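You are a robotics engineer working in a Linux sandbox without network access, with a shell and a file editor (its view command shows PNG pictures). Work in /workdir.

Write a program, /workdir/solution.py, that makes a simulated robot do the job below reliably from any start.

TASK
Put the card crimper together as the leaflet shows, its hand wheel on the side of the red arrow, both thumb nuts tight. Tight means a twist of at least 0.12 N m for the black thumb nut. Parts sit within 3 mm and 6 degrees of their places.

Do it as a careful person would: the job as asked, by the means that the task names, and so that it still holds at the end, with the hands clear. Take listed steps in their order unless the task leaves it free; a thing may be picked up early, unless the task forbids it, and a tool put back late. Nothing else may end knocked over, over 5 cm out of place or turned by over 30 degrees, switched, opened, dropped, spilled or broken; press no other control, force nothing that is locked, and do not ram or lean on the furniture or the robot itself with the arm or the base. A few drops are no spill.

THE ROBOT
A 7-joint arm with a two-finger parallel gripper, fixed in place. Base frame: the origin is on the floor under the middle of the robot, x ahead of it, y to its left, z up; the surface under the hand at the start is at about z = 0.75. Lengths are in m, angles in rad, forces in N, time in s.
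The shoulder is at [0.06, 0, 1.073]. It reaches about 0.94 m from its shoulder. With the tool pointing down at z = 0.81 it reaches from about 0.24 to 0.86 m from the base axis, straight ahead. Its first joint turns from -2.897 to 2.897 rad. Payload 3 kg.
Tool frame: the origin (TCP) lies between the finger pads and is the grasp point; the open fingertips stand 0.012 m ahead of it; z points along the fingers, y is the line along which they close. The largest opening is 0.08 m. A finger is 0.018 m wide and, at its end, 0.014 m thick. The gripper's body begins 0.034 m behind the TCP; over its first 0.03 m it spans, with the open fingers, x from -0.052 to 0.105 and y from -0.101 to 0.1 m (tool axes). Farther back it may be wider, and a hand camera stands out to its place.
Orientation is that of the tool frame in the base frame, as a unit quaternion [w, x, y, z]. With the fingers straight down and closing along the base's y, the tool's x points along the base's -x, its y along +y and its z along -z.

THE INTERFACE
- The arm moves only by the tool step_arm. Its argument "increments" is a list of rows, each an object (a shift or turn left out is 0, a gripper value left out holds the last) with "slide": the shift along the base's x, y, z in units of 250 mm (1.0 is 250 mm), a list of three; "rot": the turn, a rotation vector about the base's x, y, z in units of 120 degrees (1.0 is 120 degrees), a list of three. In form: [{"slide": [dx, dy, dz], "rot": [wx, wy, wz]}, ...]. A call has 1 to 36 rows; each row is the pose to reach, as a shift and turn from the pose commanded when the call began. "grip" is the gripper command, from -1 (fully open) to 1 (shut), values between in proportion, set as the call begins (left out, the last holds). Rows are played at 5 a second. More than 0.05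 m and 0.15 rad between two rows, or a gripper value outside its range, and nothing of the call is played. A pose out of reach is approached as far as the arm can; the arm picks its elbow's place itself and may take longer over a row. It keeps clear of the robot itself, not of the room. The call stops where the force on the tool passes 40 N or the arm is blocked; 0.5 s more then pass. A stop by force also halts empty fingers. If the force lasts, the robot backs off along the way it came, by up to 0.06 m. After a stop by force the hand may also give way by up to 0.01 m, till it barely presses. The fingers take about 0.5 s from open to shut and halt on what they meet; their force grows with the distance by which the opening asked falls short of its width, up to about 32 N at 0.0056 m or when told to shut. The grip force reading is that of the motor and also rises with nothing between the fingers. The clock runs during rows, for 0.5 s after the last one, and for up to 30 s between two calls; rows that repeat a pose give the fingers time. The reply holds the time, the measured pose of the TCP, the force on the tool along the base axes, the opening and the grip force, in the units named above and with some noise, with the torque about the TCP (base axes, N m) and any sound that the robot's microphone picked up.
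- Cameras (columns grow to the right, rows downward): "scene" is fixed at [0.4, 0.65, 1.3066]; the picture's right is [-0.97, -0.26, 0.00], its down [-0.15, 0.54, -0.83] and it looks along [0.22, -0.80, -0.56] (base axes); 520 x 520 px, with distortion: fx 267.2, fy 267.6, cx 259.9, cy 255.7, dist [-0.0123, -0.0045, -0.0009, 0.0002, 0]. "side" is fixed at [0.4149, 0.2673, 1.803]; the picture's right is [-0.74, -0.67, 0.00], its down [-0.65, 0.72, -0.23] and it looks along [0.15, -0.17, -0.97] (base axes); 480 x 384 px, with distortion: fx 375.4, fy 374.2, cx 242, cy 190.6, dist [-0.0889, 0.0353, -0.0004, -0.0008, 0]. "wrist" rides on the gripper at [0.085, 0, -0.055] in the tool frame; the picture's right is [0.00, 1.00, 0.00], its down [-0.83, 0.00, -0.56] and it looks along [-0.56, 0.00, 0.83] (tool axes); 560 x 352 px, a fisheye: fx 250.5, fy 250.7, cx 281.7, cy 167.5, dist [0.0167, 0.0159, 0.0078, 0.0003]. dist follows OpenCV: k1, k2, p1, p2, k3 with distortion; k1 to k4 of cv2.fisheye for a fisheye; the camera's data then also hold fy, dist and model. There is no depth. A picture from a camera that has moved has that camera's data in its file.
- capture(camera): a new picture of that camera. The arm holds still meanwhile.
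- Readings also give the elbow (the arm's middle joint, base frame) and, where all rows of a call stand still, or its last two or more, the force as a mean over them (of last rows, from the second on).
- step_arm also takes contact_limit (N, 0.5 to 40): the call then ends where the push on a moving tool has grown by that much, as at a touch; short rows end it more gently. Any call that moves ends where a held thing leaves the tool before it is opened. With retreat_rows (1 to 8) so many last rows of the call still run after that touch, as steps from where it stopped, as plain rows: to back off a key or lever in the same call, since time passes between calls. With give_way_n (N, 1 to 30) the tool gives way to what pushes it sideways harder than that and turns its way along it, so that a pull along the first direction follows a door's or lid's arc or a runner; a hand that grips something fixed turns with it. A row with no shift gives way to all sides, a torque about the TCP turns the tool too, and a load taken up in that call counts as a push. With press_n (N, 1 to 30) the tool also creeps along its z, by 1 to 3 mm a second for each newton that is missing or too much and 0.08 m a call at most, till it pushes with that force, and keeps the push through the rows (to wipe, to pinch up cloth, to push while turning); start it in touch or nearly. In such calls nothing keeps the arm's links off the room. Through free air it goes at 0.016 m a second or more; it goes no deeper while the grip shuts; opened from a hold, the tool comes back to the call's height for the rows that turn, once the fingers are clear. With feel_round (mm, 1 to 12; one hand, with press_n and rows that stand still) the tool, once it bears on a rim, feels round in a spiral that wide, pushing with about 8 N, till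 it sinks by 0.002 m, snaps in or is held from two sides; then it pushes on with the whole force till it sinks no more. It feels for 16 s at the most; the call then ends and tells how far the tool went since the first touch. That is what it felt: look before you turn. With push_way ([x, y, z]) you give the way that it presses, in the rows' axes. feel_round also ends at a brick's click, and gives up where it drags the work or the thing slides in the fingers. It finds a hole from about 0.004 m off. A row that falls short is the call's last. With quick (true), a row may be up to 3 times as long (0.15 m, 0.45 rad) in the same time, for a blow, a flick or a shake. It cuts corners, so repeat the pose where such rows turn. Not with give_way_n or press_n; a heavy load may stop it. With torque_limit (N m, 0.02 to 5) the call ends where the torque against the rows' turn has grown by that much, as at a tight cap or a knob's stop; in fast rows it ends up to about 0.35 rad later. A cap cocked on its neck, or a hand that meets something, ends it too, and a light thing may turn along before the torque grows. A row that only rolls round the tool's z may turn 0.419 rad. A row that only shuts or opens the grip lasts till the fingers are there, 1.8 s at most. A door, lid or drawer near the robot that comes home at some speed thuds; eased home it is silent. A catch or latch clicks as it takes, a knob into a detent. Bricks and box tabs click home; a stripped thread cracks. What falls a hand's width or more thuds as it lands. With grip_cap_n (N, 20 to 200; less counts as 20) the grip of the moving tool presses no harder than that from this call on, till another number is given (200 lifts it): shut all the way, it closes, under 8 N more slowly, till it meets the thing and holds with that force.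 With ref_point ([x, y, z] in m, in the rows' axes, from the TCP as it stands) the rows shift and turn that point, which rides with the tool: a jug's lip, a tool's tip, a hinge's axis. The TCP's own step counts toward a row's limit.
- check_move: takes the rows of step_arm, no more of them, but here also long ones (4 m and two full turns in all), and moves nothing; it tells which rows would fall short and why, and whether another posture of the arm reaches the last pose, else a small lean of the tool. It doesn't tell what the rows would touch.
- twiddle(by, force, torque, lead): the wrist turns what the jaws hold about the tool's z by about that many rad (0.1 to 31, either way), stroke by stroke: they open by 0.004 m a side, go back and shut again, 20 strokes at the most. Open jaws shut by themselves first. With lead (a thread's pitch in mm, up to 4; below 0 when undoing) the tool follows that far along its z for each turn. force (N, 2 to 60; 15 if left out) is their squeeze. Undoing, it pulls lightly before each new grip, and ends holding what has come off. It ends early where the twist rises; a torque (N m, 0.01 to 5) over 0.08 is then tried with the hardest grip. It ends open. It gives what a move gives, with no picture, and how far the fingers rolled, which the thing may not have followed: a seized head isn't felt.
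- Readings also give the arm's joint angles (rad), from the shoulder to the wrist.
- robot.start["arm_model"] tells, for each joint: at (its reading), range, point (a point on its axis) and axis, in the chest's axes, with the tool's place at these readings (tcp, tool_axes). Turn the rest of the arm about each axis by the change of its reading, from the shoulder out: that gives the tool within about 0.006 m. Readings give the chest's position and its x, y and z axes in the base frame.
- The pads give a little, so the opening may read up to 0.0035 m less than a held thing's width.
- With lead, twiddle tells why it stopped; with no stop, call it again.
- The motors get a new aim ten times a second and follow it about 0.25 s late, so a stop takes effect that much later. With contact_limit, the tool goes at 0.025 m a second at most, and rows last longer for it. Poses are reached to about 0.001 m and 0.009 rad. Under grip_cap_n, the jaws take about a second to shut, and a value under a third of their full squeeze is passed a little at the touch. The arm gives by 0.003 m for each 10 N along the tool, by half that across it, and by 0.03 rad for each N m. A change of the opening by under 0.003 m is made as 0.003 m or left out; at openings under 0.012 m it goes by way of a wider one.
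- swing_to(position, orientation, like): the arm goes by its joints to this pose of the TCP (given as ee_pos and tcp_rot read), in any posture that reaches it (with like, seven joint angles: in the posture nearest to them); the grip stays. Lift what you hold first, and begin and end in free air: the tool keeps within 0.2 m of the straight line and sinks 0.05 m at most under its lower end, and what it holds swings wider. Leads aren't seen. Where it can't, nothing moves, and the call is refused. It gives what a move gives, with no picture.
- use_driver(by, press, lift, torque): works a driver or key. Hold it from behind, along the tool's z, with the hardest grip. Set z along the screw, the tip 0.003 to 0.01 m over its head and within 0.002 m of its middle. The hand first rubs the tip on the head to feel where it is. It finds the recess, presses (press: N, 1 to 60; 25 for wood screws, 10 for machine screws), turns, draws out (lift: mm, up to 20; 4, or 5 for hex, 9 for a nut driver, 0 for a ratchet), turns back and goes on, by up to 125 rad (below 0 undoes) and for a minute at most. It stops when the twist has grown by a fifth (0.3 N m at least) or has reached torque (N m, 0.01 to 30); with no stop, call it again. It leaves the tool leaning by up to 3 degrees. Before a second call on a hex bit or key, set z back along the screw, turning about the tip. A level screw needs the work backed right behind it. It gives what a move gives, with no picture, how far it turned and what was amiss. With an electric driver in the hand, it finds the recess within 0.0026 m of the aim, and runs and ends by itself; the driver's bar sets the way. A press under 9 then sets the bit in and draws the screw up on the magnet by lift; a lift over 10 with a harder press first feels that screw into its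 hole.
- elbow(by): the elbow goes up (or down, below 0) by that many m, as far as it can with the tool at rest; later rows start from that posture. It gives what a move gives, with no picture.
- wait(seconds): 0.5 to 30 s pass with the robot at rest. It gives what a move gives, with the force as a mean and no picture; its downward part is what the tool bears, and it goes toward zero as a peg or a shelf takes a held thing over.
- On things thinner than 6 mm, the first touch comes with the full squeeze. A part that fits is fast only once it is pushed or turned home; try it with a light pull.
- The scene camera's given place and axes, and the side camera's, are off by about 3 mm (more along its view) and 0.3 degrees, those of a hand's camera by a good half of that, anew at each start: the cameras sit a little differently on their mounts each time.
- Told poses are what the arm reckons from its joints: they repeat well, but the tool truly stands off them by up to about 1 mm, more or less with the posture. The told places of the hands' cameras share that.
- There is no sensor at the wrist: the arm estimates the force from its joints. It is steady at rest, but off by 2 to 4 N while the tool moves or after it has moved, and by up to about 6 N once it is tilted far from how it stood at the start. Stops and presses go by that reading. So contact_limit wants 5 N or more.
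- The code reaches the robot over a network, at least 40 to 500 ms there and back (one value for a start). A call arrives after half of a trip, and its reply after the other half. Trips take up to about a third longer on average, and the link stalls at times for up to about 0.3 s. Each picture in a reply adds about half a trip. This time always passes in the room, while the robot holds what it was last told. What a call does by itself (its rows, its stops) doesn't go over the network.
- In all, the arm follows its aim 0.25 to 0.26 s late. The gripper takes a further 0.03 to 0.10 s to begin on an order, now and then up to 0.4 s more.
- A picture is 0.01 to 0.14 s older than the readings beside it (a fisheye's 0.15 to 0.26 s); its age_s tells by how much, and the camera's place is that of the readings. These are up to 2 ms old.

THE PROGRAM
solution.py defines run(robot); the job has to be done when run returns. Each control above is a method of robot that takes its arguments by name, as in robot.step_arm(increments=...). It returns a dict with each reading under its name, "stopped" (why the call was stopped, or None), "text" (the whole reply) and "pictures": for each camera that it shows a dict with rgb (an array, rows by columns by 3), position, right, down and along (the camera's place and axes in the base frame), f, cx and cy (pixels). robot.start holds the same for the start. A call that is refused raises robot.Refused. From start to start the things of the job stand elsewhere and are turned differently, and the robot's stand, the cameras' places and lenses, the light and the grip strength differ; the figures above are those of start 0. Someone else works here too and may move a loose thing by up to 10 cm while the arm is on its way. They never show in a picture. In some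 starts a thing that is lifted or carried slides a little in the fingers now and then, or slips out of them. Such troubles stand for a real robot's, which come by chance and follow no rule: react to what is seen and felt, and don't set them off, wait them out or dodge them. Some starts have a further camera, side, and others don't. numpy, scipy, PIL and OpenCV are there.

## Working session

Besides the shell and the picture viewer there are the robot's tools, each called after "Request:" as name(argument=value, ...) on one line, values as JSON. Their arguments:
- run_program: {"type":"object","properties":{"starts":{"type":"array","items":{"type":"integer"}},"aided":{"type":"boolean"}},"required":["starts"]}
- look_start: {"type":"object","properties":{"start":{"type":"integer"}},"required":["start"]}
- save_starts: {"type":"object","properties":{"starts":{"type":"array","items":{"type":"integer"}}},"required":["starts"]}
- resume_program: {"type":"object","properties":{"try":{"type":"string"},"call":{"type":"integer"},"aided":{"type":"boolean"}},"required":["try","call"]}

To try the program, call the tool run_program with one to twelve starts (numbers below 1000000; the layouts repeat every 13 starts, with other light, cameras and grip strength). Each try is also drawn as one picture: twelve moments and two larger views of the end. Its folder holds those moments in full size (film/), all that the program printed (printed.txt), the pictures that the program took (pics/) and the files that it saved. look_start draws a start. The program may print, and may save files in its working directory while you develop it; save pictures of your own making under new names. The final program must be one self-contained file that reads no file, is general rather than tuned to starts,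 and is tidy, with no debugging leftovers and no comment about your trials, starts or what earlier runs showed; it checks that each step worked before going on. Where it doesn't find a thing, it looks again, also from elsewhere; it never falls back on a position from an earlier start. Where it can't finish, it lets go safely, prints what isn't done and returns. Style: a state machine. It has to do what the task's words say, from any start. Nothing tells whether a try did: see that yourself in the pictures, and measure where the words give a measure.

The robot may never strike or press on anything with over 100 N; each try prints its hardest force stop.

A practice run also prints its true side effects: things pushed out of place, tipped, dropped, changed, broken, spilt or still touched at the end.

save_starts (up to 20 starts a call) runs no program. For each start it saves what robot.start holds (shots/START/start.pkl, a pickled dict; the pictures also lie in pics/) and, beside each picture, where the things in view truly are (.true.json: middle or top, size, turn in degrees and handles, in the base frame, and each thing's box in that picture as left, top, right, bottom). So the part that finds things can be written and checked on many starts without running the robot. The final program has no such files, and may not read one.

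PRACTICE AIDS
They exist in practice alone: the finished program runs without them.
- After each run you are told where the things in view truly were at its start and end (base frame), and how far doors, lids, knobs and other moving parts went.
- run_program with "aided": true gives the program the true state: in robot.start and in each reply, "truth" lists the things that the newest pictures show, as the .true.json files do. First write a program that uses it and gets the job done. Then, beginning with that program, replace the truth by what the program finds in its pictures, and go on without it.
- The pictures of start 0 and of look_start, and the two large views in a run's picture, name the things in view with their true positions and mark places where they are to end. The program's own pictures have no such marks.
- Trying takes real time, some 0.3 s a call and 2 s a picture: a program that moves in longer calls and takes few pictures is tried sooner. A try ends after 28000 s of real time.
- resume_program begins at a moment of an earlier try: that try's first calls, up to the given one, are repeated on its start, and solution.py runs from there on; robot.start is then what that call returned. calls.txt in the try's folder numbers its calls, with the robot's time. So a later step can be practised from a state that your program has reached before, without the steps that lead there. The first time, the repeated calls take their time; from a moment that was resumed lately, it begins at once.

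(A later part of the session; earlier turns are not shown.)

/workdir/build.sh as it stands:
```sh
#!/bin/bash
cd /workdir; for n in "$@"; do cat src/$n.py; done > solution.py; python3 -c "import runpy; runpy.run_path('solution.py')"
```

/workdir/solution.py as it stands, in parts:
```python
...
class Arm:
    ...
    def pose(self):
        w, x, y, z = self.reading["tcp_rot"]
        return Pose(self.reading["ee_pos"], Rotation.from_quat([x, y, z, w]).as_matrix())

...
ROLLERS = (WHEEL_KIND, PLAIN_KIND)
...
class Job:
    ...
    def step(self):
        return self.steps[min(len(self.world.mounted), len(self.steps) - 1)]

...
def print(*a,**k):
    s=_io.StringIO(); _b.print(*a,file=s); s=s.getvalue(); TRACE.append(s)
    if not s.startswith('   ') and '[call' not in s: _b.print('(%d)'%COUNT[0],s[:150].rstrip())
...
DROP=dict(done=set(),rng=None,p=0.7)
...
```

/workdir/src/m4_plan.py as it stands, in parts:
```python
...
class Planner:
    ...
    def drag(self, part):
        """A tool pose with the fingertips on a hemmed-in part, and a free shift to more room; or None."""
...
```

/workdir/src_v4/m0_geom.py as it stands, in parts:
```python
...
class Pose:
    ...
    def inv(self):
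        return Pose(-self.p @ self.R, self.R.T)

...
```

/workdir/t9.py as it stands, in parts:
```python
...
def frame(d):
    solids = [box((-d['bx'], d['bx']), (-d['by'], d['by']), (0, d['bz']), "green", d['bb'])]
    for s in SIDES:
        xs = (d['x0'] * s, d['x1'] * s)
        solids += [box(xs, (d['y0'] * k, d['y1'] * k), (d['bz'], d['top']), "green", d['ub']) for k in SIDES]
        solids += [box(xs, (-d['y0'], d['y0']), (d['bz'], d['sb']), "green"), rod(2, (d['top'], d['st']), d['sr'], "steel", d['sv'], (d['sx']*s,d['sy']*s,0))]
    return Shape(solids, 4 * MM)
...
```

```bash
cd /workdir && cat src/m4_plan.py src/m3_arm.py
```

```text
# ----------------------------------------------------------------------------
# The steps of the leaflet, and how to hold each part
# ----------------------------------------------------------------------------

ROLLERS = (WHEEL_KIND, PLAIN_KIND)
RELEASE, NEARLY_SHUT = 9 * MM, 3 * MM
EASY_REACH, NEAR = 0.775, 0.17
NO_MOVE = (np.inf, None, None, None)


class Grasp:
    """The tool's pose in a part's axes, the width between the pads, and how awkward it is.
    In a rough grasp the part may turn as the fingers shut, so that they end closer together."""

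    def __init__(self, pose, width, cost, rough=False):
        self.pose, self.width, self.cost, self.rough = pose, width * MM, cost, rough
        self.least = (9 if rough else width - 5) * MM


def top_grasps(width, yaws, pitches, heights, rolls=(0,), shifts=(0,), roll_cost=1 / 40):
    """Grasps from above; of each list, the first value is the best one."""
    grasps = []
    for yaw, pitch, height, roll, shift in itertools.product(yaws, pitches, heights, rolls, shifts):
        lean = turn(roll * DEG * X)
        cost = abs(pitch - pitches[0]) / 40 + abs(roll) * roll_cost + abs(height - heights[0]) / 6 + abs(shift) / 15
        grasps.append(Grasp(Pose(lean @ (shift, 0, height) * MM, lean @ tool_axes(yaw * DEG, pitch * DEG)), width, cost))
    return grasps


def spins(axis, degrees):
    return [Pose(R=turn(axis * angle * DEG)) for angle in degrees]


class Step:
    """A part, its seat in the frame, how far above the seat it comes free, the turns that
    leave it the same, and the grasps with which it can be put in. The slacks are
    how far above the seat it may seem, by feel and by sight, when it is home."""

    def __init__(self, name, kind, seat, rise, turns, grasps):
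        self.name, self.kind, self.seat, self.rise = name, kind, Pose(seat), rise * MM
        self.turns, self.grasps = turns, grasps
        self.felt_slack = (1.3 if kind is BLOCK_KIND else 2.5) * MM
        self.seen_slack = (7 if kind in ROLLERS else 2.2) * MM


def leaflet_steps():
    rolls = (0, -7, 7, -14, 14, -22, 22, -30, 30)
    by_body = top_grasps(36, (0, 180), (0, 12, 24, 36, -12), (3, 7), rolls, (0, -10, 10, -20, 20))
    by_flanges = top_grasps(23, (90, 270), (0, 10, 20, -10), (13, 15))
    across = top_grasps(56, (0, 180), (0, 12, 24, -12), (3, 6, 9), (0, -4, 4, -8, 8), (0, -15, 15, -30, 30), 1 / 4)
    by_rim = top_grasps(27, range(0, 360, 15), (0,), (7, 9, 11))
    either_way = spins(Z, (0, 180))
    steps = [Step("the hand wheel roller", WHEEL_KIND, Z * 43.6 * MM, 76.4, spins(X, rolls), by_body),
             Step("the plain roller", PLAIN_KIND, Z * 79.8 * MM, 40.2,
                  [a @ b for a in either_way for b in spins(X, rolls)], by_body)]
    steps += [Step("a brass block", BLOCK_KIND, np.array([70 * s, 0, 101]) * MM, 16, either_way, by_flanges)
              for s in SIDES]
    steps += [Step("the bridge", BRIDGE_KIND, Z * 121 * MM, 25, either_way, across)]
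    steps += [Step("a thumb nut", NUT_KIND, stud_place(s) + Z * 134.5 * MM, 15, spins(Z, range(0, 360, 30)), by_rim)
              for s in SIDES]
    return steps


BY_PRONG = [Grasp(spin @ Pose((70 * MM, -18 * MM, height * MM), tool_axes(yaw * DEG, pitch * DEG)), 16, abs(pitch) / 40)
            for spin in spins(Z, (0, 180)) for yaw in (90, 270) for pitch in (0, 10, -10) for height in (100, 104)]


def upright(thing):
    """Turns a round part about its own axis, which can't be seen, so that its top is up."""
    x, _, z = thing.pose.R.T
    if thing.kind in ROLLERS:
        y = unit(np.cross(Z, x))
        thing.pose = Pose(thing.pose.p, np.array([x, y, np.cross(x, y)]).T)
    elif thing.kind is NUT_KIND and abs(z[2]) < 0.999:
        x = unit(np.cross(Z, z))
        thing.pose = Pose(thing.pose.p, np.array([x, np.cross(z, x), z]).T)


def misfit(part, seat):
    """The shift of a part from its seat, and its lean."""
    axes = (0,) if part.kind in ROLLERS else (2,) if part.kind is NUT_KIND else (0, 2)
    return part.pose.p - seat.p, max(angle_between(part.pose.R[:, k], seat.R[:, k]) for k in axes)


def locate_over(step, seat, views, others):
    """The pose of a part that is on its seat or has stuck above it, and its merit."""
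    shape = step.kind.shape
    heights = np.outer(np.arange(0, step.rise + 6 * MM, 2 * MM), Z)
    leans = [seat.twisted(np.r_[0, 0, 0, np.cross(Z, seat.R[:, 0]) * lean * DEG]) for lean in range(-24, 25, 6)]
    tries = [(max(scores), pose.shifted(heights[np.argmax(scores)])) for pose in leans
             for scores in [agreement(shape, pose, views, others, heights, 1 * MM)]]
    results = []
    for start, bonus in ((seat, 0.05), (max(tries, key=lambda t: t[0])[1], 0)):
        pose, found = fit(shape, start, views, others, spreads(3, 3, 3, 3, 3, 3))
        results.append((pose, merit(shape, pose, views, others, found) + bonus))
    print('   over', [round(r[1], 2) for r in results])
    return max(results, key=lambda result: result[1])


def pinches(kind):
    """Where a part can be pinched, in its own axes: the middle and the width
    in mm, the line along which the fingers close, and a cost."""
    if kind is NUT_KIND:
        return [(2.5 * Z, 27, spin.R[:, 0], 0) for spin in spins(Z, range(0, 180, 15))] + [(0 * Z, 17, Z, 0.5)]
    if kind is BLOCK_KIND:
        return [(6.5 * Z, 23, X, 0), (6.5 * Z, 18.6, Y, 0.2), (0 * Z, 30, Z, 0.5)]
    if kind is BRIDGE_KIND:
        return [(shift * X, 56, Y, abs(shift) / 25) for shift in range(-60, 61, 15)]
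    return [(shift * X, 36, spin.R[:, 1], abs(shift) / 15)
            for shift in range(-45, 46, 15) for spin in spins(X, range(-30, 31, 10))]


def slanted_grasps(part):
    """Grasps about every line through the part that is level enough, at every slant."""
    grasps = []
    pitches = range(-40, 61, 5 if part.kind.small else 10)
    for (middle, width, axis, cost), sign in itertools.product(pinches(part.kind), SIDES):
        y = part.pose.R @ axis * sign
        if abs(y[2]) < 0.55:
            x = unit(np.cross(y, -Z))
            for pitch, lift in itertools.product(pitches, (0, 3, 6, 8)):
                R = np.array([x, y, np.cross(x, y)]).T @ turn(pitch * DEG * Y)
                tool = Pose(part.pose @ (middle * MM) + (lift * Z - 3 * R[:, 2]) * MM, R)
                grasps.append(Grasp(part.pose.inv @ tool, width, cost + lift / 8 + abs(pitch) / 100 + 2 * abs(y[2])))
    return grasps


def tip_poses(frame):
    """Tool poses at every slant, in line with the frame, with the fingers' lowest edge at the origin."""
    return [Pose(R=frame.pose.R @ tool_axes(yaw * DEG, pitch * DEG)) @ Pose(np.array([9 * np.sign(pitch), 0, -12]) * MM)
            for yaw in range(0, 360, 15) for pitch in range(-40, 66, 5)]


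def rough_grasps(part, frame):
    """Pinches with the pads' lowest corners, for a small part that lies close by the frame."""
    middle = part.pose @ part.shape.solids[0].mid
    skin = part.pose @ part.shape.skin - middle
    depths = np.linspace(skin[:, 2].min() + 3 * MM, -3 * MM, 3)
    grasps = []
    for tip, (rank, depth) in itertools.product(tip_poses(frame), enumerate(depths)):
        across = skin @ tip.R[:, 1]
        tool = tip.shifted(middle + depth * Z + tip.R[:, 1] * (across.max() + across.min()) / 2)
        grasps.append(Grasp(part.pose.inv @ tool, np.ptp(across) / MM, rank / 3 + 1 + tip.R[2, 2], True))
    return grasps


def attitudes(part, grasp):
    """How a part that is so held can be set down: pairs of a cost and an orientation.
    A fallen one is righted (by half, if it is overturned) or left about as it lies."""
    hinge = (part.pose @ grasp.pose).R[:, 1]
    level = unit(hinge * [1, 1, 0])
    R = shortest_turn(hinge, level) @ part.pose.R
    tilt = np.arctan2(np.cross(R[:, 2], Z) @ level, R[2, 2])
    overturned = abs(tilt) > 120 * DEG
    leans = (0,) if not part.kind.small else (0, 8, 16, 24) if part.kind is NUT_KIND and not overturned else (0, 5, 10)
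    turns = [(lean / 15, tilt - np.sign(tilt) * (90 * overturned + lean) * DEG) for lean in leans]
    if grasp.rough or abs(R[:, 2] @ level) > 0.7:
        turns = []
    turns += [(6 + abs(lean) / 15, lean * DEG) for lean in ((0, -15, 15) if part.kind.small else (0,))]
    return [(cost, turn(level * angle) @ R) for cost, angle in turns]


class Planner:
    """Chooses tool poses that the arm reaches and at which the hand touches nothing."""

    PLAYS = np.array([16, 10, 6]) * MM

    def __init__(self, kinematics, world):
        self.kinematics, self.world = kinematics, world

    @staticmethod
    def crowding(tool, gaps, relief):
        """0 where the hand has room to spare, more where it is tight, inf where it would touch."""
        tips = tool @ np.vstack([finger_skin(round(gap, 3)) for gap in gaps])
        body = tool @ HAND_BODY_SKIN
        cost = 0.0
        for points, margins in ((tips, (3, 2, 1)), (body, (12, 5, 2))):
            cost += next((c for c, m in zip((0, 0.4, 1.2), margins) if relief.headroom(points, m * MM) > 0), np.inf)
            if np.isinf(cost):
                break
        return cost

    def strains(self, tools, headway, relief):
        """The arm's strain at each tool pose or so far above it; inf where the forearm would touch."""
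        (q, low), (_, high) = (self.kinematics.solve([t.shifted(up * Z) for t in tools]) for up in (0, headway))
        forearms = np.array([t.p for t in tools])[:, None] + self.kinematics.forearms(q)
        return np.where(relief.headroom(forearms, 10 * MM) > 0, np.maximum(low, high), np.inf)

    def picks(self, part, grasps):
        """Yields the grasps that can be taken: cost, grasp and opening, the best first."""
        tools = [part.pose @ grasp.pose for grasp in grasps]
        around, bare = self.world.relief(part.pose.p), self.world.relief(part.pose.p, part)
        costs = self.strains(tools, 0.05, around) + [grasp.cost for grasp in grasps]
        queue = sorted((cost, k, None) for k, cost in enumerate(costs) if np.isfinite(cost))
        while queue:
            cost, k, opening = heapq.heappop(queue)
            if opening:
                yield cost, grasps[k], opening
            elif np.isfinite(self.crowding(tools[k], [grasps[k].width], bare)):
                tight, opening = min((self.crowding(tools[k], [gap], around) + 0.3 * rank, gap)
                                     for rank, gap in enumerate(grasps[k].width + self.PLAYS))
                if np.isfinite(tight):
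                    heapq.heappush(queue, (cost + tight, k, opening))

    def best_move(self, picks, goals_for, relief, headway, best=NO_MOVE):
        """The best pick together with a goal for the part: (cost, grasp, opening, goal)."""
        for cost, grasp, opening in picks:
            if cost >= best[0]:
                break
            goals = [(c, goal) for c, goal in goals_for(grasp) if cost + c < best[0]]
            if not goals:
                continue
            tools = [goal @ grasp.pose for _, goal in goals]
            totals = cost + self.strains(tools, headway, relief) + [c for c, _ in goals]
            for k in np.argsort(totals):
                if totals[k] >= best[0]:
                    break
                total = totals[k] + self.crowding(tools[k], [grasp.width, grasp.width + RELEASE], relief)
                if total < best[0]:
                    best = (total, grasp, opening, goals[k][1])
        return best

    def assembly(self, part, step):
        """How to take the part and put it on its seat in one go."""
        seat = self.world.frame.pose @ step.seat

        def goals_for(grasp):
            goals = [seat @ spin for spin in step.turns]
            return [(abs((goal @ grasp.pose).R[2, 1]) * 4, goal) for goal in goals]

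        return self.best_move(self.picks(part, step.grasps), goals_for,
                              self.world.relief(seat.p, part), step.rise + 0.04)

    def free_places(self, part, shunned):
        """Flat, roomy places on the table or a board, clear of the shunned ones: for each
        of the best, the turns about the vertical with which the part fits there."""
        world = self.world
        relief = world.relief(without=part)
        row = np.array([thing.pose.p for thing in [world.frame] + world.boards])
        places = np.vstack([lattice(0.02, 8, [0]) + centre for centre in row])
        places[:, 2] = relief.top(places, 0)
        reach = np.linalg.norm((places - self.kinematics.shoulder)[:, :2], axis=1)
        good = (places[:, 2] < TABLE_Z + 0.01) & (reach > 0.36) & (reach < 0.74)
        good &= np.linalg.norm(places[:, None] - row, axis=2).min(1) < NEAR
        for centre, radius in shunned:
            good &= np.linalg.norm(places - centre, axis=1) > radius
        places, reach, turns = places[good], reach[good], spins(Z, range(0, 360, 30))
        footprint = (part.shape.skin @ part.pose.R.T)[::len(part.shape.skin) // 80] * (1.4 if part.kind.small else 1)
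        covered = places[:, None, None] + np.array([spin @ footprint for spin in turns])
        fits = np.all(np.abs([relief.top(covered, r) - places[:, 2:, None] for r in (0, 0.016)]) < 1 * MM, (0, 3))
        cost = np.linalg.norm(places - part.pose.p, axis=1) * 3 + 12 * np.maximum(np.abs(reach - 0.56) - 0.1, 0)
        cost += sum(np.minimum(relief.top(places, r) - places[:, 2], 0.04) * 12 for r in (0.06, 0.09, 0.12))
        chosen = []
        for k in np.argsort(cost):
            if len(chosen) < 3 and fits[k].any() and all(np.linalg.norm(places[k] - p) > 0.06 for p, _ in chosen):
                chosen.append((places[k], list(itertools.compress(turns, fits[k]))))
        return chosen

    def shifting(self, part, grasps, shunned):
        """How to take a part that is fallen, far off or in the way, and set it down better."""
        picks = self.picks(part, grasps)
        best = NO_MOVE
        for place, turns in self.free_places(part, shunned):

            def goals_for(grasp):
                goals = []
                for cost, R in attitudes(part, grasp):
                    if (R @ grasp.pose.R)[2, 2] < -0.5:
                        lowest = (part.shape.skin @ R[2]).min()
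                        goals += [(cost, Pose(place - lowest * Z, spin.R @ R)) for spin in turns]
                return goals

            picks, anew = itertools.tee(picks)
            best = self.best_move(anew, goals_for, self.world.relief(place, part), 0.05, best)
        return best

    def drag(self, part):
        """A tool pose with the fingertips on a hemmed-in part, and a free shift to more room; or None."""
        world, frame = self.world, self.world.frame
        relief, skin = world.relief(part.pose.p, part), part.pose @ part.shape.skin
        top = part.pose @ part.shape.solids[0].mid * [1, 1, 0] + skin[:, 2].max() * Z
        tools = [tip.shifted(top) for tip in tip_poses(frame)]
        costs = self.strains(tools, 0.05, relief) + [1 + t.R[2, 2] + self.crowding(t, [NEARLY_SHUT], relief) for t in tools]
        tools = [tools[k] for k in np.argsort(costs) if np.isfinite(costs[k])]

        def cramp(shift):
            return sum(min(relief.top(top + shift, r) - TABLE_Z, 0.1) for r in (0.03, 0.05, 0.07, 0.09, 0.11))

        shifts = [frame.pose.R @ (spin @ X) * length
                  for spin in spins(Z, range(0, 360, 15)) for length in (0.04, 0.07, 0.1, 0.13)]
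        for shift in sorted(shifts, key=lambda shift: cramp(shift) + 0.5 * np.linalg.norm(shift)):
            way = np.linspace(0, shift, 2 + int(np.linalg.norm(shift) / 0.012))[1:]
            if cramp(shift) > cramp(0) - 0.02 or np.linalg.norm(top + shift - frame.pose.p) > NEAR:
                continue
            if any(t.shape.distance(t.pose.inv @ (skin + way[:, None] + 3 * MM * Z)).min() < -1 * MM
                   for t in world.things(part)):
                continue
            for tool in tools:
                stages = [tool.shifted(step) for step in way[::-1]]
                if (all(np.isfinite(self.crowding(stage, [NEARLY_SHUT], relief)) for stage in stages)
                        and np.isfinite(self.strains(stages, 0.05, relief)).all()):
                    return tool, shift
        return None

    def haul(self):
        """A short, free shift that brings the frame's far stud well within reach; None if it is there."""
        frame, hub = self.world.frame, self.kinematics.shoulder
        studs = frame.pose @ [stud_place(side) for side in SIDES]
        relief = self.world.relief(without=frame)
        base = frame.pose @ FRAME.solids[0].skin(0.01)
        inward = unit((hub - frame.pose.p) * [1, 1, 0])
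        if np.linalg.norm((studs - hub)[:, :2], axis=1).max() > EASY_REACH:
            for length, spin in itertools.product((0.04, 0.03, 0.02), spins(Z, (0, 15, -15, 30, -30))):
                shift = spin @ inward * length
                if relief.top(np.linspace(base, base + shift, 5)[1:], 4 * MM).max() < TABLE_Z + 1 * MM:
                    return shift
        return None

    def viewpoint(self, place, distance, yaw, pitch, relief, hiders=()):
        """A tool pose from which the camera looks at the place, as near the wish as may be."""
        bearing = heading(place - self.kinematics.shoulder)
        tools, costs = [], []
        for farther, aside, lower in itertools.product((0, 0.03, 0.06, 0.1), (0, 1, -1, 2, -2, 3, -3), (0, 1, -1, 2, -2, 3)):
            axes = tool_axes(bearing + (yaw + 15 * aside) * DEG, (pitch - 10 * lower) * DEG) @ CAMERA_MOUNT.R
            tools.append(Pose(place - (distance + farther) * axes[:, 2], axes) @ CAMERA_MOUNT.inv)
            costs.append(farther * 12 + abs(aside) * 0.4 + abs(lower) * 0.3)
        costs = costs + self.kinematics.solve(tools)[1]
        best = (np.inf, None)
        for k in np.argsort(costs):
            if costs[k] >= best[0]:
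                break
            if relief.headroom(tools[k] @ np.vstack([HAND_BODY_SKIN, finger_skin(WIDE_OPEN)]), 14 * MM) > 0:
                eye = tools[k] @ CAMERA_MOUNT.p
                sight = place + lattice(8 * MM, 1, [4 * MM]) - eye
                hidden = sum(np.mean(t.shape.cast(t.pose.inv @ eye, unit(sight) @ t.pose.R)[0]
                                     < np.linalg.norm(sight, axis=1)) for t in hiders)
                best = min(best, (costs[k] + 4 * hidden, tools[k]), key=lambda b: b[0])
        return best[1]



# ----------------------------------------------------------------------------
# The arm
# ----------------------------------------------------------------------------

DOWN = np.diag([-1.0, 1.0, -1.0])
WIDE_OPEN = 80 * MM
BOWL = unit(lattice(0.5, 3, [-1]))


def tool_axes(yaw, pitch=0.0):
    """Fingers down, the camera looking toward yaw; a positive pitch raises the camera."""
    return turn(yaw * Z) @ turn(pitch * Y) @ DOWN


class Kinematics:
    """The arm's joints, for many postures at once."""

    def __init__(self, start):
        model = start["arm_model"]
        chest = Pose(start["chest position"], np.array(start["chest axes"]).T)
        self.zero, self.range = np.array(model["at"]), np.array(model["range"])
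        self.points, self.axes = chest @ model["point"], np.array(model["axis"]) @ chest.R.T
        self.tool = chest @ Pose(model["tcp"], np.array(model["tool_axes"]).T)
        self.shoulder = self.points[0]

    def forward(self, q):
        """The tool's places and orientations, and each joint's point and axis."""
        R, p = np.tile(np.eye(3), (len(q), 1, 1)), np.zeros((len(q), 3))
        points, axes = [], []
        for k, (point, axis) in enumerate(zip(self.points, self.axes)):
            points.append(R @ point + p)
            axes.append(R @ axis)
            R = R @ Rotation.from_rotvec(np.outer(q[:, k] - self.zero[k], unit(axis))).as_matrix()
            p = points[-1] - R @ point
        return R @ self.tool.p + p, R @ self.tool.R, np.stack(points, 1), np.stack(axes, 1)

    def forearms(self, q):
        """For each posture, points under the wrist and forearm, as seen from the TCP.
        The more the tool slants, the more the elbow's unknown place can lower them."""
        p, R, points, axes = self.forward(q)
        wrist, side, upward = points[:, 5] - p, axes[:, 5], unit(points[:, 3] - points[:, 5])
        centres = np.stack([wrist, wrist + 0.08 * side, wrist + 0.07 * side + 0.1 * upward], 1)
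        radii = 0.058 + 0.025 * np.hypot(R[:, 0, 2], R[:, 1, 2])
        return (centres[:, :, None] + radii[:, None, None, None] * BOWL).reshape(len(q), -1, 3)

    def solve(self, poses):
        """Elbow-up postures for tool poses, and the strain of each (inf if out of reach)."""
        p, R = np.array([t.p for t in poses]), np.array([t.R for t in poses])
        bearing = np.arctan2(p[:, 1] - self.shoulder[1], p[:, 0] - self.shoulder[0])
        yaw = np.arctan2(R[:, 1, 0] + R[:, 0, 1], R[:, 0, 0] - R[:, 1, 1]) + np.pi
        lo, hi = self.range.T
        middle = (lo[6] + hi[6]) / 2
        q = np.tile([0, 0.4, 0, 1.9, 0, 1.0, 0], (len(p), 1))
        q[:, 0], q[:, 6] = bearing, (bearing - yaw - middle + np.pi) % (2 * np.pi) - np.pi + middle
        ease = np.array([1, 1, 0.15, 1, 1, 1, 1])
        for _ in range(30):
            at, axes_at, points, axes = self.forward(q)
            spin = Rotation.from_matrix(R @ axes_at.transpose(0, 2, 1)).as_rotvec()
            miss = np.hstack([p - at, 0.2 * spin])
            J = np.concatenate([np.cross(axes, at[:, None] - points), 0.2 * axes], 2) * ease[:, None]
            step = np.linalg.solve(J @ J.transpose(0, 2, 1) + 2e-4 * np.eye(7), J @ miss[..., None])
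            q = np.clip(q + np.clip(step[..., 0] * ease, -0.4, 0.4), lo + 0.1, hi - 0.1)
            q[:, 3] = np.maximum(q[:, 3], 0.62)
        slack = np.minimum(q - lo, hi - q)
        strain = (np.sum(np.maximum(0.6 - slack, 0) ** 2, 1) * 6 + 0.3 * q[:, 4] ** 2 + q[:, 2] ** 2
                  + 4 * np.maximum(1.1 - q[:, 3], 0) ** 2)
        return q, np.where(np.linalg.norm(miss, axis=1) < 1.5 * MM, strain, np.inf)


class Arm:
    """Moves by measured poses, and keeps the newest readings."""

    def __init__(self, robot):
        self.robot, self.reading, self.shut = robot, robot.start, False
        self.kinematics = Kinematics(robot.start)

    @property
    def pose(self):
        w, x, y, z = self.reading["tcp_rot"]
        return Pose(self.reading["ee_pos"], Rotation.from_quat([x, y, z, w]).as_matrix())

    @property
    def gap(self):
        return self.reading["finger_gap"]

    @property
    def joints(self):
        return np.array(self.reading["joint angles"])

    @property
    def force(self):
        return np.array(self.reading["wrist_force"])

    def call(self, control, **arguments):
        """Runs a control and returns why it stopped, if it did."""
        self.reading = getattr(self.robot, control)(**arguments)
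        return self.reading["stopped"]

    def play(self, poses, **options):
        """Plays poses as rows, each taken as a shift and turn from the measured pose."""
        start = self.pose
        twists = [start.twist_to(pose) for pose in poses]
        rows = [{"slide": (t[:3] / 0.25).tolist(), "rot": (t[3:] / (120 * DEG)).tolist()} for t in twists]
        return self.call("step_arm", increments=rows, **options)

    def line(self, target, stride=0.02, **options):
        """A straight move in rows of at most stride."""
        start = self.pose
        twist = start.twist_to(target)
        count = np.ceil(max(np.linalg.norm(twist[:3]) / stride, np.linalg.norm(twist[3:]) / 0.1, 1))
        shares = np.linspace(0, 1, int(min(count, 36)) + 1)[1:]
        return self.play([start.twisted(twist * s) for s in shares], **options)

    def follow(self, path, pace, patience=3):
        """Follows a dense path with a soft start and end; a stop is a Trouble."""
        if patience == 0:
            raise Trouble("the arm can't follow its path")
        steps = [a.twist_to(b) for a, b in zip(path, path[1:])]
        effort = [max(np.linalg.norm(t[:3]) / 0.045, np.linalg.norm(t[3:]) / 0.13) / pace for t in steps]
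        marks = np.r_[0, np.cumsum(effort)]
        ramp = np.arange(1, int(np.ceil(marks[-1])) + 4)
        speed = np.minimum(np.minimum(ramp, ramp[::-1]) / 3, 1)
        rows = []
        for mark in np.cumsum(speed) / speed.sum() * marks[-1]:
            k = min(np.searchsorted(marks, mark, "right"), len(steps)) - 1
            rows.append(path[k].twisted(steps[k] * (mark - marks[k]) / (effort[k] + 1e-9)))
        while rows:
            turned = [np.linalg.norm(self.pose.twist_to(row)[3:]) > 2.8 for row in rows[:36]]
            count = turned.index(True) if any(turned) else len(turned)
            stopped = self.play(rows[:count])
            if stopped:
                raise Trouble(stopped)
            rows = rows[count:]
            if rows and np.linalg.norm(self.pose.twist_to(rows[0]) * [20, 20, 20, 7, 7, 7]) > 1:
                return self.follow([self.pose] + rows, pace, patience - 1)

    def grip(self, gap):
        """Opens or shuts the fingers to gap with the tool at rest."""
        self.shut = gap == 0
        return self.play([self.pose] * 3, grip=float(np.clip(1 - 2 * gap / WIDE_OPEN, -1, 1)))

    def rise(self, height):
        """Goes straight up to a height over the table, if the tool is under it."""
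        lift = TABLE_Z + height - self.pose.p[2]
        if lift > 0:
            self.line(self.pose.shifted(lift * Z), 0.008)

    def route(self, target, relief, load=None):
        """A path from over the tool to over the target, just high enough to pass over everything."""
        start = self.pose
        (begin, goal), _ = self.kinematics.solve([start, target])
        swing = np.abs(goal - self.joints).max()
        shares = np.linspace(0, 1, 3 + int(max(swing / 0.08, np.linalg.norm(target.p - start.p) / 0.012)))
        if abs(begin[6] - self.joints[6]) > 2.5:
            begin = self.joints
        postures = begin + shares[:, None] * (goal - begin)
        turns = self.kinematics.forward(postures)[1]
        misses = turn_vector(start.R @ turns[0].T), turn_vector(target.R @ turns[-1].T)
        turns = [turn((1 - s) * misses[0] + s * misses[1]) @ R for s, R in zip(shares, turns)]
        hub = self.kinematics.shoulder
        ends = np.array([[heading(t.p - hub), np.hypot(*(t.p - hub)[:2]), t.p[2]] for t in (start, target)])
        bearing, radius, height = (ends[0] + shares[:, None] * (ends[1] - ends[0])).T
        places = np.c_[hub[0] + radius * np.cos(bearing), hub[1] + radius * np.sin(bearing), height]
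        skin = np.vstack([HAND_BODY_SKIN, finger_skin(round(self.gap, 3))] + ([] if load is None else [load]))
        needed = np.array([p[2] - relief.headroom(p + np.vstack([skin @ R.T, forearm]), 14 * MM)
                           for p, R, forearm in zip(places, turns, self.kinematics.forearms(postures))])
        top = int(np.argmax(needed))
        needed = np.r_[np.maximum.accumulate(needed[:top]), np.maximum.accumulate(needed[top:][::-1])[::-1]]
        travel = np.linalg.norm(np.diff(places[:, :2], axis=0), axis=1).sum() * shares
        ramps = np.max(needed[None] - np.maximum(np.abs(travel[:, None] - travel[None]) - 0.015, 0), axis=1)
        places[:, 2] = np.maximum(height, ramps)
        return [Pose(p, R) for p, R in zip(places, turns)]

    def travel(self, target, relief, load=None):
        """Goes to target over everything; out of and into a tight place it goes straight and slowly."""
        path = self.route(target, relief, load)
        if path[0].p[2] > self.pose.p[2] + 5 * MM and self.line(path[0], 0.012):
            raise Trouble("the hand met something on the way up")
        tight = path[-1].p[2] > target.p[2] + 5 * MM
        self.follow([self.pose] + path + [target] * (not tight), 1.0 if load is None else 0.7)
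        if tight and self.line(target, 0.005, contact_limit=10):
            raise Trouble("the hand met something on the way down")

    def tidy_elbow(self):
        """Brings a drifted elbow back up, where it leaves the arm most reach."""
        if abs(self.joints[2]) > 0.5:
            self.call("elbow", by=0.3)
```

```bash
cd /workdir && cat src/m2c_world.py src/m1_parts.py
```

```text
# ----------------------------------------------------------------------------
# What is known of the table
# ----------------------------------------------------------------------------

HALF_TURN = Pose(R=turn(np.pi * Z))
FRAME_DRIFT = spreads(5, 5, 1, 0.15, 0.15, 2)


class Trouble(Exception):
    """A step did not go as planned."""


class World:
    """The frame with the parts in it, the loose parts, and what else stands about."""

    def __init__(self):
        self.frame, self.leaflet = None, None
        self.boards, self.fittings, self.mounted, self.loose = [], [], [], []
        self.clutter, self.mirages = np.zeros((0, 3)), []

    def things(self, without=None):
        things = [self.frame, self.leaflet] + self.boards + self.fittings + self.mounted + self.loose
        return [thing for thing in things if thing is not None and thing is not without]

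    def relief(self, centre=None, without=None):
        """A fine relief about a centre, or a coarse one of the whole table."""
        area = ((0.3, 0), 1.1, 4 * MM) if centre is None else (centre, 0.3, 1 * MM)
        return Relief(self.things(without), self.clutter, *area)

    def move_frame(self, pose):
        for thing in self.mounted:
            thing.pose = pose @ self.frame.pose.inv @ thing.pose
        self.frame.pose = pose

    def follow_frame(self, views, hiders=()):
        """Measures the frame anew; tells whether it is still about where it was."""
        others = [*self.mounted, *hiders]
        pose, merit = settle(FRAME_KIND, self.frame.pose, views, others, (5, 3, 2, 1.5), FRAME_DRIFT)
        stayed = merit > 0.3 and stands_out(FRAME, pose, views, others)
        print('   frame', round(merit, 2), stayed, self.frame.pose.twist_to(pose) * 1000)
        if stayed:
            self.move_frame(pose)
        return stayed

    def find_frame(self, views):
        """Finds the frame in the views, unless they show that it has stayed where it was."""
        if self.frame and self.follow_frame(best_views(views, self.frame.pose.p, 0.12)):
            return
        found = self.gather(FRAME_KIND, views, 1, [self.leaflet] if self.leaflet else [])
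        if not found:
            raise Trouble("the frame is not to be seen")
        self.frame = self.frame or found[0]
        same_way = found[0].pose.R[:, 0] @ self.frame.pose.R[:, 0] > 0
        self.move_frame(found[0].pose if same_way else found[0].pose @ HALF_TURN)

    def measure_frame(self, views, camera):
        """Fits the frame to close views and reads the red arrow. A bare frame corrects the camera's mount, too."""
        pose, _ = locate(FRAME_KIND, views, self.mounted, self.frame.pose.p, 0.012)
        pose = Pose(pose.p * [1, 1, 0] + TABLE_Z * Z, turn(heading(pose.R[:, 0]) * Z))
        arrow = lattice(3 * MM, 2, [0]) + np.array([97, -40, 14.5]) * MM
        self.move_frame(max((pose, pose @ HALF_TURN), key=lambda way: sum(
            sample(view.stuff["red"], view.pixel(way @ arrow)).mean() for view in views)))
        mount = camera.mount
        pose, found = fit(FRAME, self.frame.pose, views, self.mounted, spreads(20, 20, 0.02, 0.03, 0.03, 10),
                          (5, 3, 2, 1.5, 1.5), None if self.mounted else camera)
        print('   found', found, merit(FRAME, pose, views, self.mounted, found), 'mount', CAMERA_MOUNT.twist_to(camera.mount) * 1000)
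        if merit(FRAME, pose, views, self.mounted, found) < (0.45 if self.mounted else 0.55):
            camera.mount = mount
            raise Trouble("the frame is not where it was seen")
        self.move_frame(pose)

    def find_leaflet(self, pairs):
        pose = None if self.leaflet else leaning_sheet(np.vstack([relief_points(*pair) for pair in pairs]))
        if pose:
            self.leaflet = Thing(None, LEAFLET, sheet_by_border(pose, [pair[0] for pair in pairs]))

    def haunts(self, kind, views, count, known):
        """Yields the likeliest spots for a kind: first on the table, then on top of the frame."""
        hub = self.frame and self.frame.pose.p
        yield from itertools.islice(spots(kind, views, known, kind.height + kind.floors.mean(), hub), count + 5)
        if len(kind.perches):
            aloft = spots(kind, views, known, kind.height + kind.perches.mean(), hub)
            yield from itertools.islice((p for p in aloft if np.all(np.abs(self.frame.pose.inv @ p) < (0.13, 0.04, 1))), 2)

    def gather(self, kind, views, count, known):
        """Up to count things of a kind, from the likeliest spots in the views."""
        found, doubtful = [], []
        for place in self.haunts(kind, views, count, known) if count else ():
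            others = known + found
            if any(other.shape.distance(other.pose.inv @ place) < 0 for other in found):
                continue
            pose, merit = locate(kind, best_views(views, place, 0.8 * kind.shape.radius), others, place,
                                 0.012 + 0.25 * kind.width, kind is WHEEL_KIND)
            thing = Thing(kind, kind.shape, pose)
            merit -= 0.15 * sum(k is kind and np.linalg.norm(p - pose.p) < 0.02 for k, p in self.mirages)
            print('   ', kind.name, round(merit, 2), pose.p * 1000)
            if merit > kind.sure:
                found.append(thing)
            elif merit > 0.3:
                doubtful.append((merit, thing))
            if len(found) == count:
                break
        for _, thing in sorted(doubtful, key=lambda d: -d[0]):
            if len(found) < count and vacant(kind.shape, thing.pose, np.zeros((1, 3)), found)[0]:
                found.append(thing)
        return found

    def take_stock(self, views, pairs):
        """Finds anew all that stands round the frame; pairs are views a few cm apart."""
        points = np.vstack([relief_points(*pair) for pair in pairs])
        self.boards, self.fittings, self.loose = [], [], []
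        for kind in (BRIDGE_KIND, WHEEL_KIND, PLAIN_KIND, BLOCK_KIND, NUT_KIND):
            missing = kind.count - sum(thing.kind is kind for thing in self.mounted)
            self.loose += self.gather(kind, views, missing, self.things())
        self.boards = self.gather(BOARD_KIND, views, 2, self.things())
        self.find_fittings(views)
        for thing in self.things():
            points = points[thing.shape.distance(thing.pose.inv @ points) > 0.035]
        company = np.sum(np.linalg.norm(points[:, None] - points[None], axis=2) < 0.02, 1)
        self.clutter = points[company > 4]

    def find_fittings(self, views):
        """Puts the cradle's posts and the bridge's battens on the boards that carry them."""
        for shape in (POSTS, BATTENS):
            ways = []
            for board, way in itertools.product(self.boards, (Pose(), HALF_TURN)):
                pose = board.pose @ way
                covered = any(np.linalg.norm(pose @ (0, 0.04, 0.021) - t.pose.p) < 0.015 for t in self.loose)
                edges = fit(shape, pose, best_views(views, pose.p, 0.08), self.loose, [1 * MM] * 6, (2, 1.5))[1]
                ways.append((edges + (covered and shape is BATTENS), pose))
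            print('   fittings', np.round([w[0] for w in ways], 2))
            if ways:
                self.fittings.append(Thing(None, shape, max(ways, key=lambda way: way[0])[1]))


# ----------------------------------------------------------------------------
# The things of the job and the hand (spans in mm, each in its own axes)
# ----------------------------------------------------------------------------

TABLE_Z = 0.75
SIDES = (1, -1)
STUD_TOP = 140.6 * MM


def stud_place(side):
    return np.array([70, 19, 0]) * side * MM


def make_frame():
    """The origin is under the middle of the base; the red arrow is at the +x end."""
    solids = [box((-110, 110), (-55, 55), (0, 14.5), "green", 2.0)]
    for s in SIDES:
        xs = (62 * s, 78 * s)
        solids += [box(xs, (6.5 * k, 29 * k), (14.5, 102), "green", 0.3) for k in SIDES]
        solids += [box(xs, (-6.5, 6.5), (14.5, 37.6), "green"),
                   rod(2, (102, STUD_TOP / MM), 3, "steel", 1.2, stud_place(s) / MM)]
    return Shape(solids, 4 * MM)


def make_roller(with_wheel):
    solids = [rod(0, (-61, 61), 17.85, "steel"), rod(0, (-83.8, -61), 5.85, "steel", 0.8),
              rod(0, (61, 90 if with_wheel else 83.8), 5.85, "steel", 0.8)]
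    return Shape(solids + [rod(0, (90, 104), 23.5, "red", 1.6)] * with_wheel)


FRAME = make_frame()
WHEEL_ROLLER, PLAIN_ROLLER = make_roller(True), make_roller(False)
BLOCK = Shape([box((-8.5, 8.5), (-6, 6), (-15, 15), "brass", 0.5)]
              + [box((8.5 * s, 11.5 * s), (-9.3, 9.3), (-1.8, 15), "brass", 0.5) for s in SIDES],
              1.5 * MM)
BRIDGE = Shape([box((-88, 88), (-28, 28), (-5, 4.7), "green", 0.4)], 3 * MM,
               [rod(2, (-5, 4.7), 3.25, at=stud_place(s) / MM) for s in SIDES])
NUT = Shape([rod(2, (-3.5, 8.5), 13.55, "black"), rod(2, (-8.5, -3.5), 8, "black")], 1.5 * MM,
            [rod(2, (-8.5, 8.5), 2.8)])
BOARD = Shape([box((-107.5, 107.5), (-80, 80), (0, 8), "wood")], 6 * MM)
POSTS = Shape([box((x - 4, x + 4), (y + y0, y + y1), (8, top), "wood") for x in (-82, 62) for y in (-42, 42)
               for y0, y1, top in ((-14, -7, 38), (-7, 7, 29), (7, 14, 38))])
BATTENS = Shape([box((x - 5, x + 5), (10, 70), (8, 16), "wood") for x in (-45, 45)])
LEAFLET = Shape([box((-213, 213), (0, 308), (-100, 1))], 20 * MM)
LEAFLET_SLOPE = 60 * DEG

CAMERA_MOUNT = Pose((0.085, 0, -0.055),
                    np.array([[0, 1, 0], [-0.8266, 0, -0.5629], [-0.5629, 0, 0.8266]]).T)
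HAND_BODY = [box((-23, 23), (-103, 103), (-50, -34)), box((-32, 32), (-104, 104), (-102, -46)),
             box((-52, -30), (-19, 19), (-82, -42)), box((30, 80), (-7, 7), (-95, -64)),
             box((72, 103), (-16, 16), (-87, -46)), box((100, 114), (-16, 16), (-82, -56)),
             box((-45, 45), (-95, 45), (-145, -100)), rod(2, (-260, -145), 48)]
HAND_BODY_SKIN = np.vstack([s.skin(6 * MM) for s in HAND_BODY[:6]]
                           + [s.skin(14 * MM) for s in HAND_BODY[6:]])
FINGER = [((-9, 9), (0, 14), (-7, 12)), ((-10.5, 10.5), (8, 20), (-18, -6)),
          ((-10.5, 10.5), (11, 26), (-34, -13))]


def fingers(gap):
    return [box(xs, (np.array(ys) + gap / 2 / MM) * s, zs) for xs, ys, zs in FINGER for s in SIDES]


@functools.lru_cache(maxsize=None)
def finger_skin(gap):
    return np.vstack([s.skin(3 * MM) for s in fingers(gap)])


class Thing:
    """Something on the table: its kind, its shape and where it was last seen."""

    def __init__(self, kind, shape, pose):
        self.kind, self.shape, self.pose = kind, shape, pose


class Relief:
    """A height map of things over the table, to test what a move from above would touch."""

    def __init__(self, things, clutter, centre, half, cell):
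        self.cell, self.corner = cell, np.array(centre[:2]) - half
        count = int(2 * half / cell)
        self.height = np.full((count, count), TABLE_Z, np.float32)
        self.widened = {}
        for point in clutter[np.argsort(clutter[:, 2])]:
            i, j = ((point[:2] - self.corner) / cell).astype(int).tolist()
            cv2.circle(self.height, (j, i), int(18 * MM / cell), float(point[2]), -1)
        for thing in things:
            for solid in thing.shape.solids:
                cells = self.cells(thing.pose @ solid.skin(1.0 if solid.rod_axis is None else solid.radius / 2))
                (i0, j0), (i1, j1) = np.maximum(cells.min(0) - 1, 0), np.minimum(cells.max(0) + 2, count)
                ij = np.stack(np.mgrid[i0:i1, j0:j1], -1)
                eye = thing.pose.p + 50 * Z
                rays = unit(np.dstack([self.corner + (ij + 0.5) * cell,
                                       np.full(ij.shape[:2], thing.pose.p[2])]) - eye)
                depth = solid.entry(thing.pose.inv @ eye, rays @ thing.pose.R, cell / 2)
                patch = self.height[i0:i1, j0:j1]
                np.maximum(patch, eye[2] + depth * rays[..., 2] - cell / 2, out=patch)

    def cells(self, points):
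        return np.clip((points[..., :2] - self.corner) / self.cell, 0, len(self.height) - 1).astype(int)

    def top(self, points, margin):
        """The greatest height within margin of each point."""
        reach = int(round(margin / self.cell))
        if reach not in self.widened:
            disc = cv2.getStructuringElement(cv2.MORPH_ELLIPSE, (2 * reach + 1,) * 2)
            self.widened[reach] = cv2.dilate(self.height, disc)
        ij = self.cells(points)
        return self.widened[reach][ij[..., 0], ij[..., 1]]

    def headroom(self, points, margin):
        """How far the points can sink before one comes within margin of anything."""
        return np.min(points[..., 2] - self.top(points, margin), axis=-1) - margin
```

```bash
cd /workdir && cat > src/dev_drag.py <<'EOF'


_examine=Job.examine
DRAGGED=set()
def examine(self):
    nxt=_examine(self)
    k=len(self.world.mounted)
    if k in DROP['done'] and k not in DRAGGED and self.part.kind is self.step.kind and self.part.kind not in ROLLERS and self.troubles:
        if np.linalg.norm((self.part.pose.p-self.world.frame.pose.p)[:2])<0.13 and self.planner.drag(self.part):
            DRAGGED.add(k)
            print('FORCED DRAG',self.part.kind.name,(self.world.frame.pose.inv@self.part.pose.p*1000).round(),self.part.pose.R[:,2])
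            part=self.part; self.wanted=lambda: [part]
            try: return self.drag()
            finally: del self.wanted
    return nxt
Job.examine=examine
EOF
./build.sh m0_geom m1_parts m2_vision m2b_find m2c_world m3_arm m4_plan m5_job dev_run dev_drop dev_drag && wc solution.py && cat src/m0_geom.py | head -80
```

```text
  1977  12269 100281 solution.py
import copy
import functools
import heapq
import itertools

import cv2
import numpy as np
from scipy.spatial.transform import Rotation

# ----------------------------------------------------------------------------
# Poses and shapes
# ----------------------------------------------------------------------------

X, Y, Z = np.eye(3)
MM = 0.001
DEG = np.pi / 180
GRAZING = 0.25


def turn(vector):
    """The rotation matrix of a rotation vector."""
    return cv2.Rodrigues(np.asarray(vector, float))[0]


def turn_vector(matrix):
    return Rotation.from_matrix(matrix).as_rotvec()


def unit(v):
    return v / (np.linalg.norm(v, axis=-1, keepdims=True) + 1e-12)


def heading(v):
    return np.arctan2(v[1], v[0])


def spreads(*values):
    """Three lengths in mm and three angles in degrees, in m and rad."""
    return np.array(values) * np.repeat([MM, DEG], 3)


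def angle_between(a, b):
    return np.arccos(np.clip(unit(a) @ unit(b), -1, 1))


def shortest_turn(a, b):
    """The smallest rotation that takes direction a to direction b."""
    return turn(unit(np.cross(a, b)) * angle_between(a, b))


class Pose:
    """A place p and an orientation R. Pose @ Pose chains, Pose @ points maps."""

    def __init__(self, p=(0, 0, 0), R=np.eye(3)):
        self.p, self.R = np.array(p, float), np.array(R, float)

    def __matmul__(self, other):
        if isinstance(other, Pose):
            return Pose(self.R @ other.p + self.p, self.R @ other.R)
        return np.asarray(other) @ self.R.T + self.p

    @property
    def inv(self):
        return Pose(-self.p @ self.R, self.R.T)

    def shifted(self, shift):
        return Pose(self.p + shift, self.R)

    def twisted(self, twist):
        """Shifted by twist[:3] and turned about its own origin by twist[3:]."""
        return Pose(self.p + twist[:3], turn(twist[3:]) @ self.R)

    def twist_to(self, other):
        return np.r_[other.p - self.p, turn_vector(other.R @ self.R.T)]


class Solid:
    """A convex prism along one of the axes: a box, or a rod if it has a radius."""

    def __init__(self, lo, hi, stuff=None, bevel=0.0, rod_axis=None):
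```

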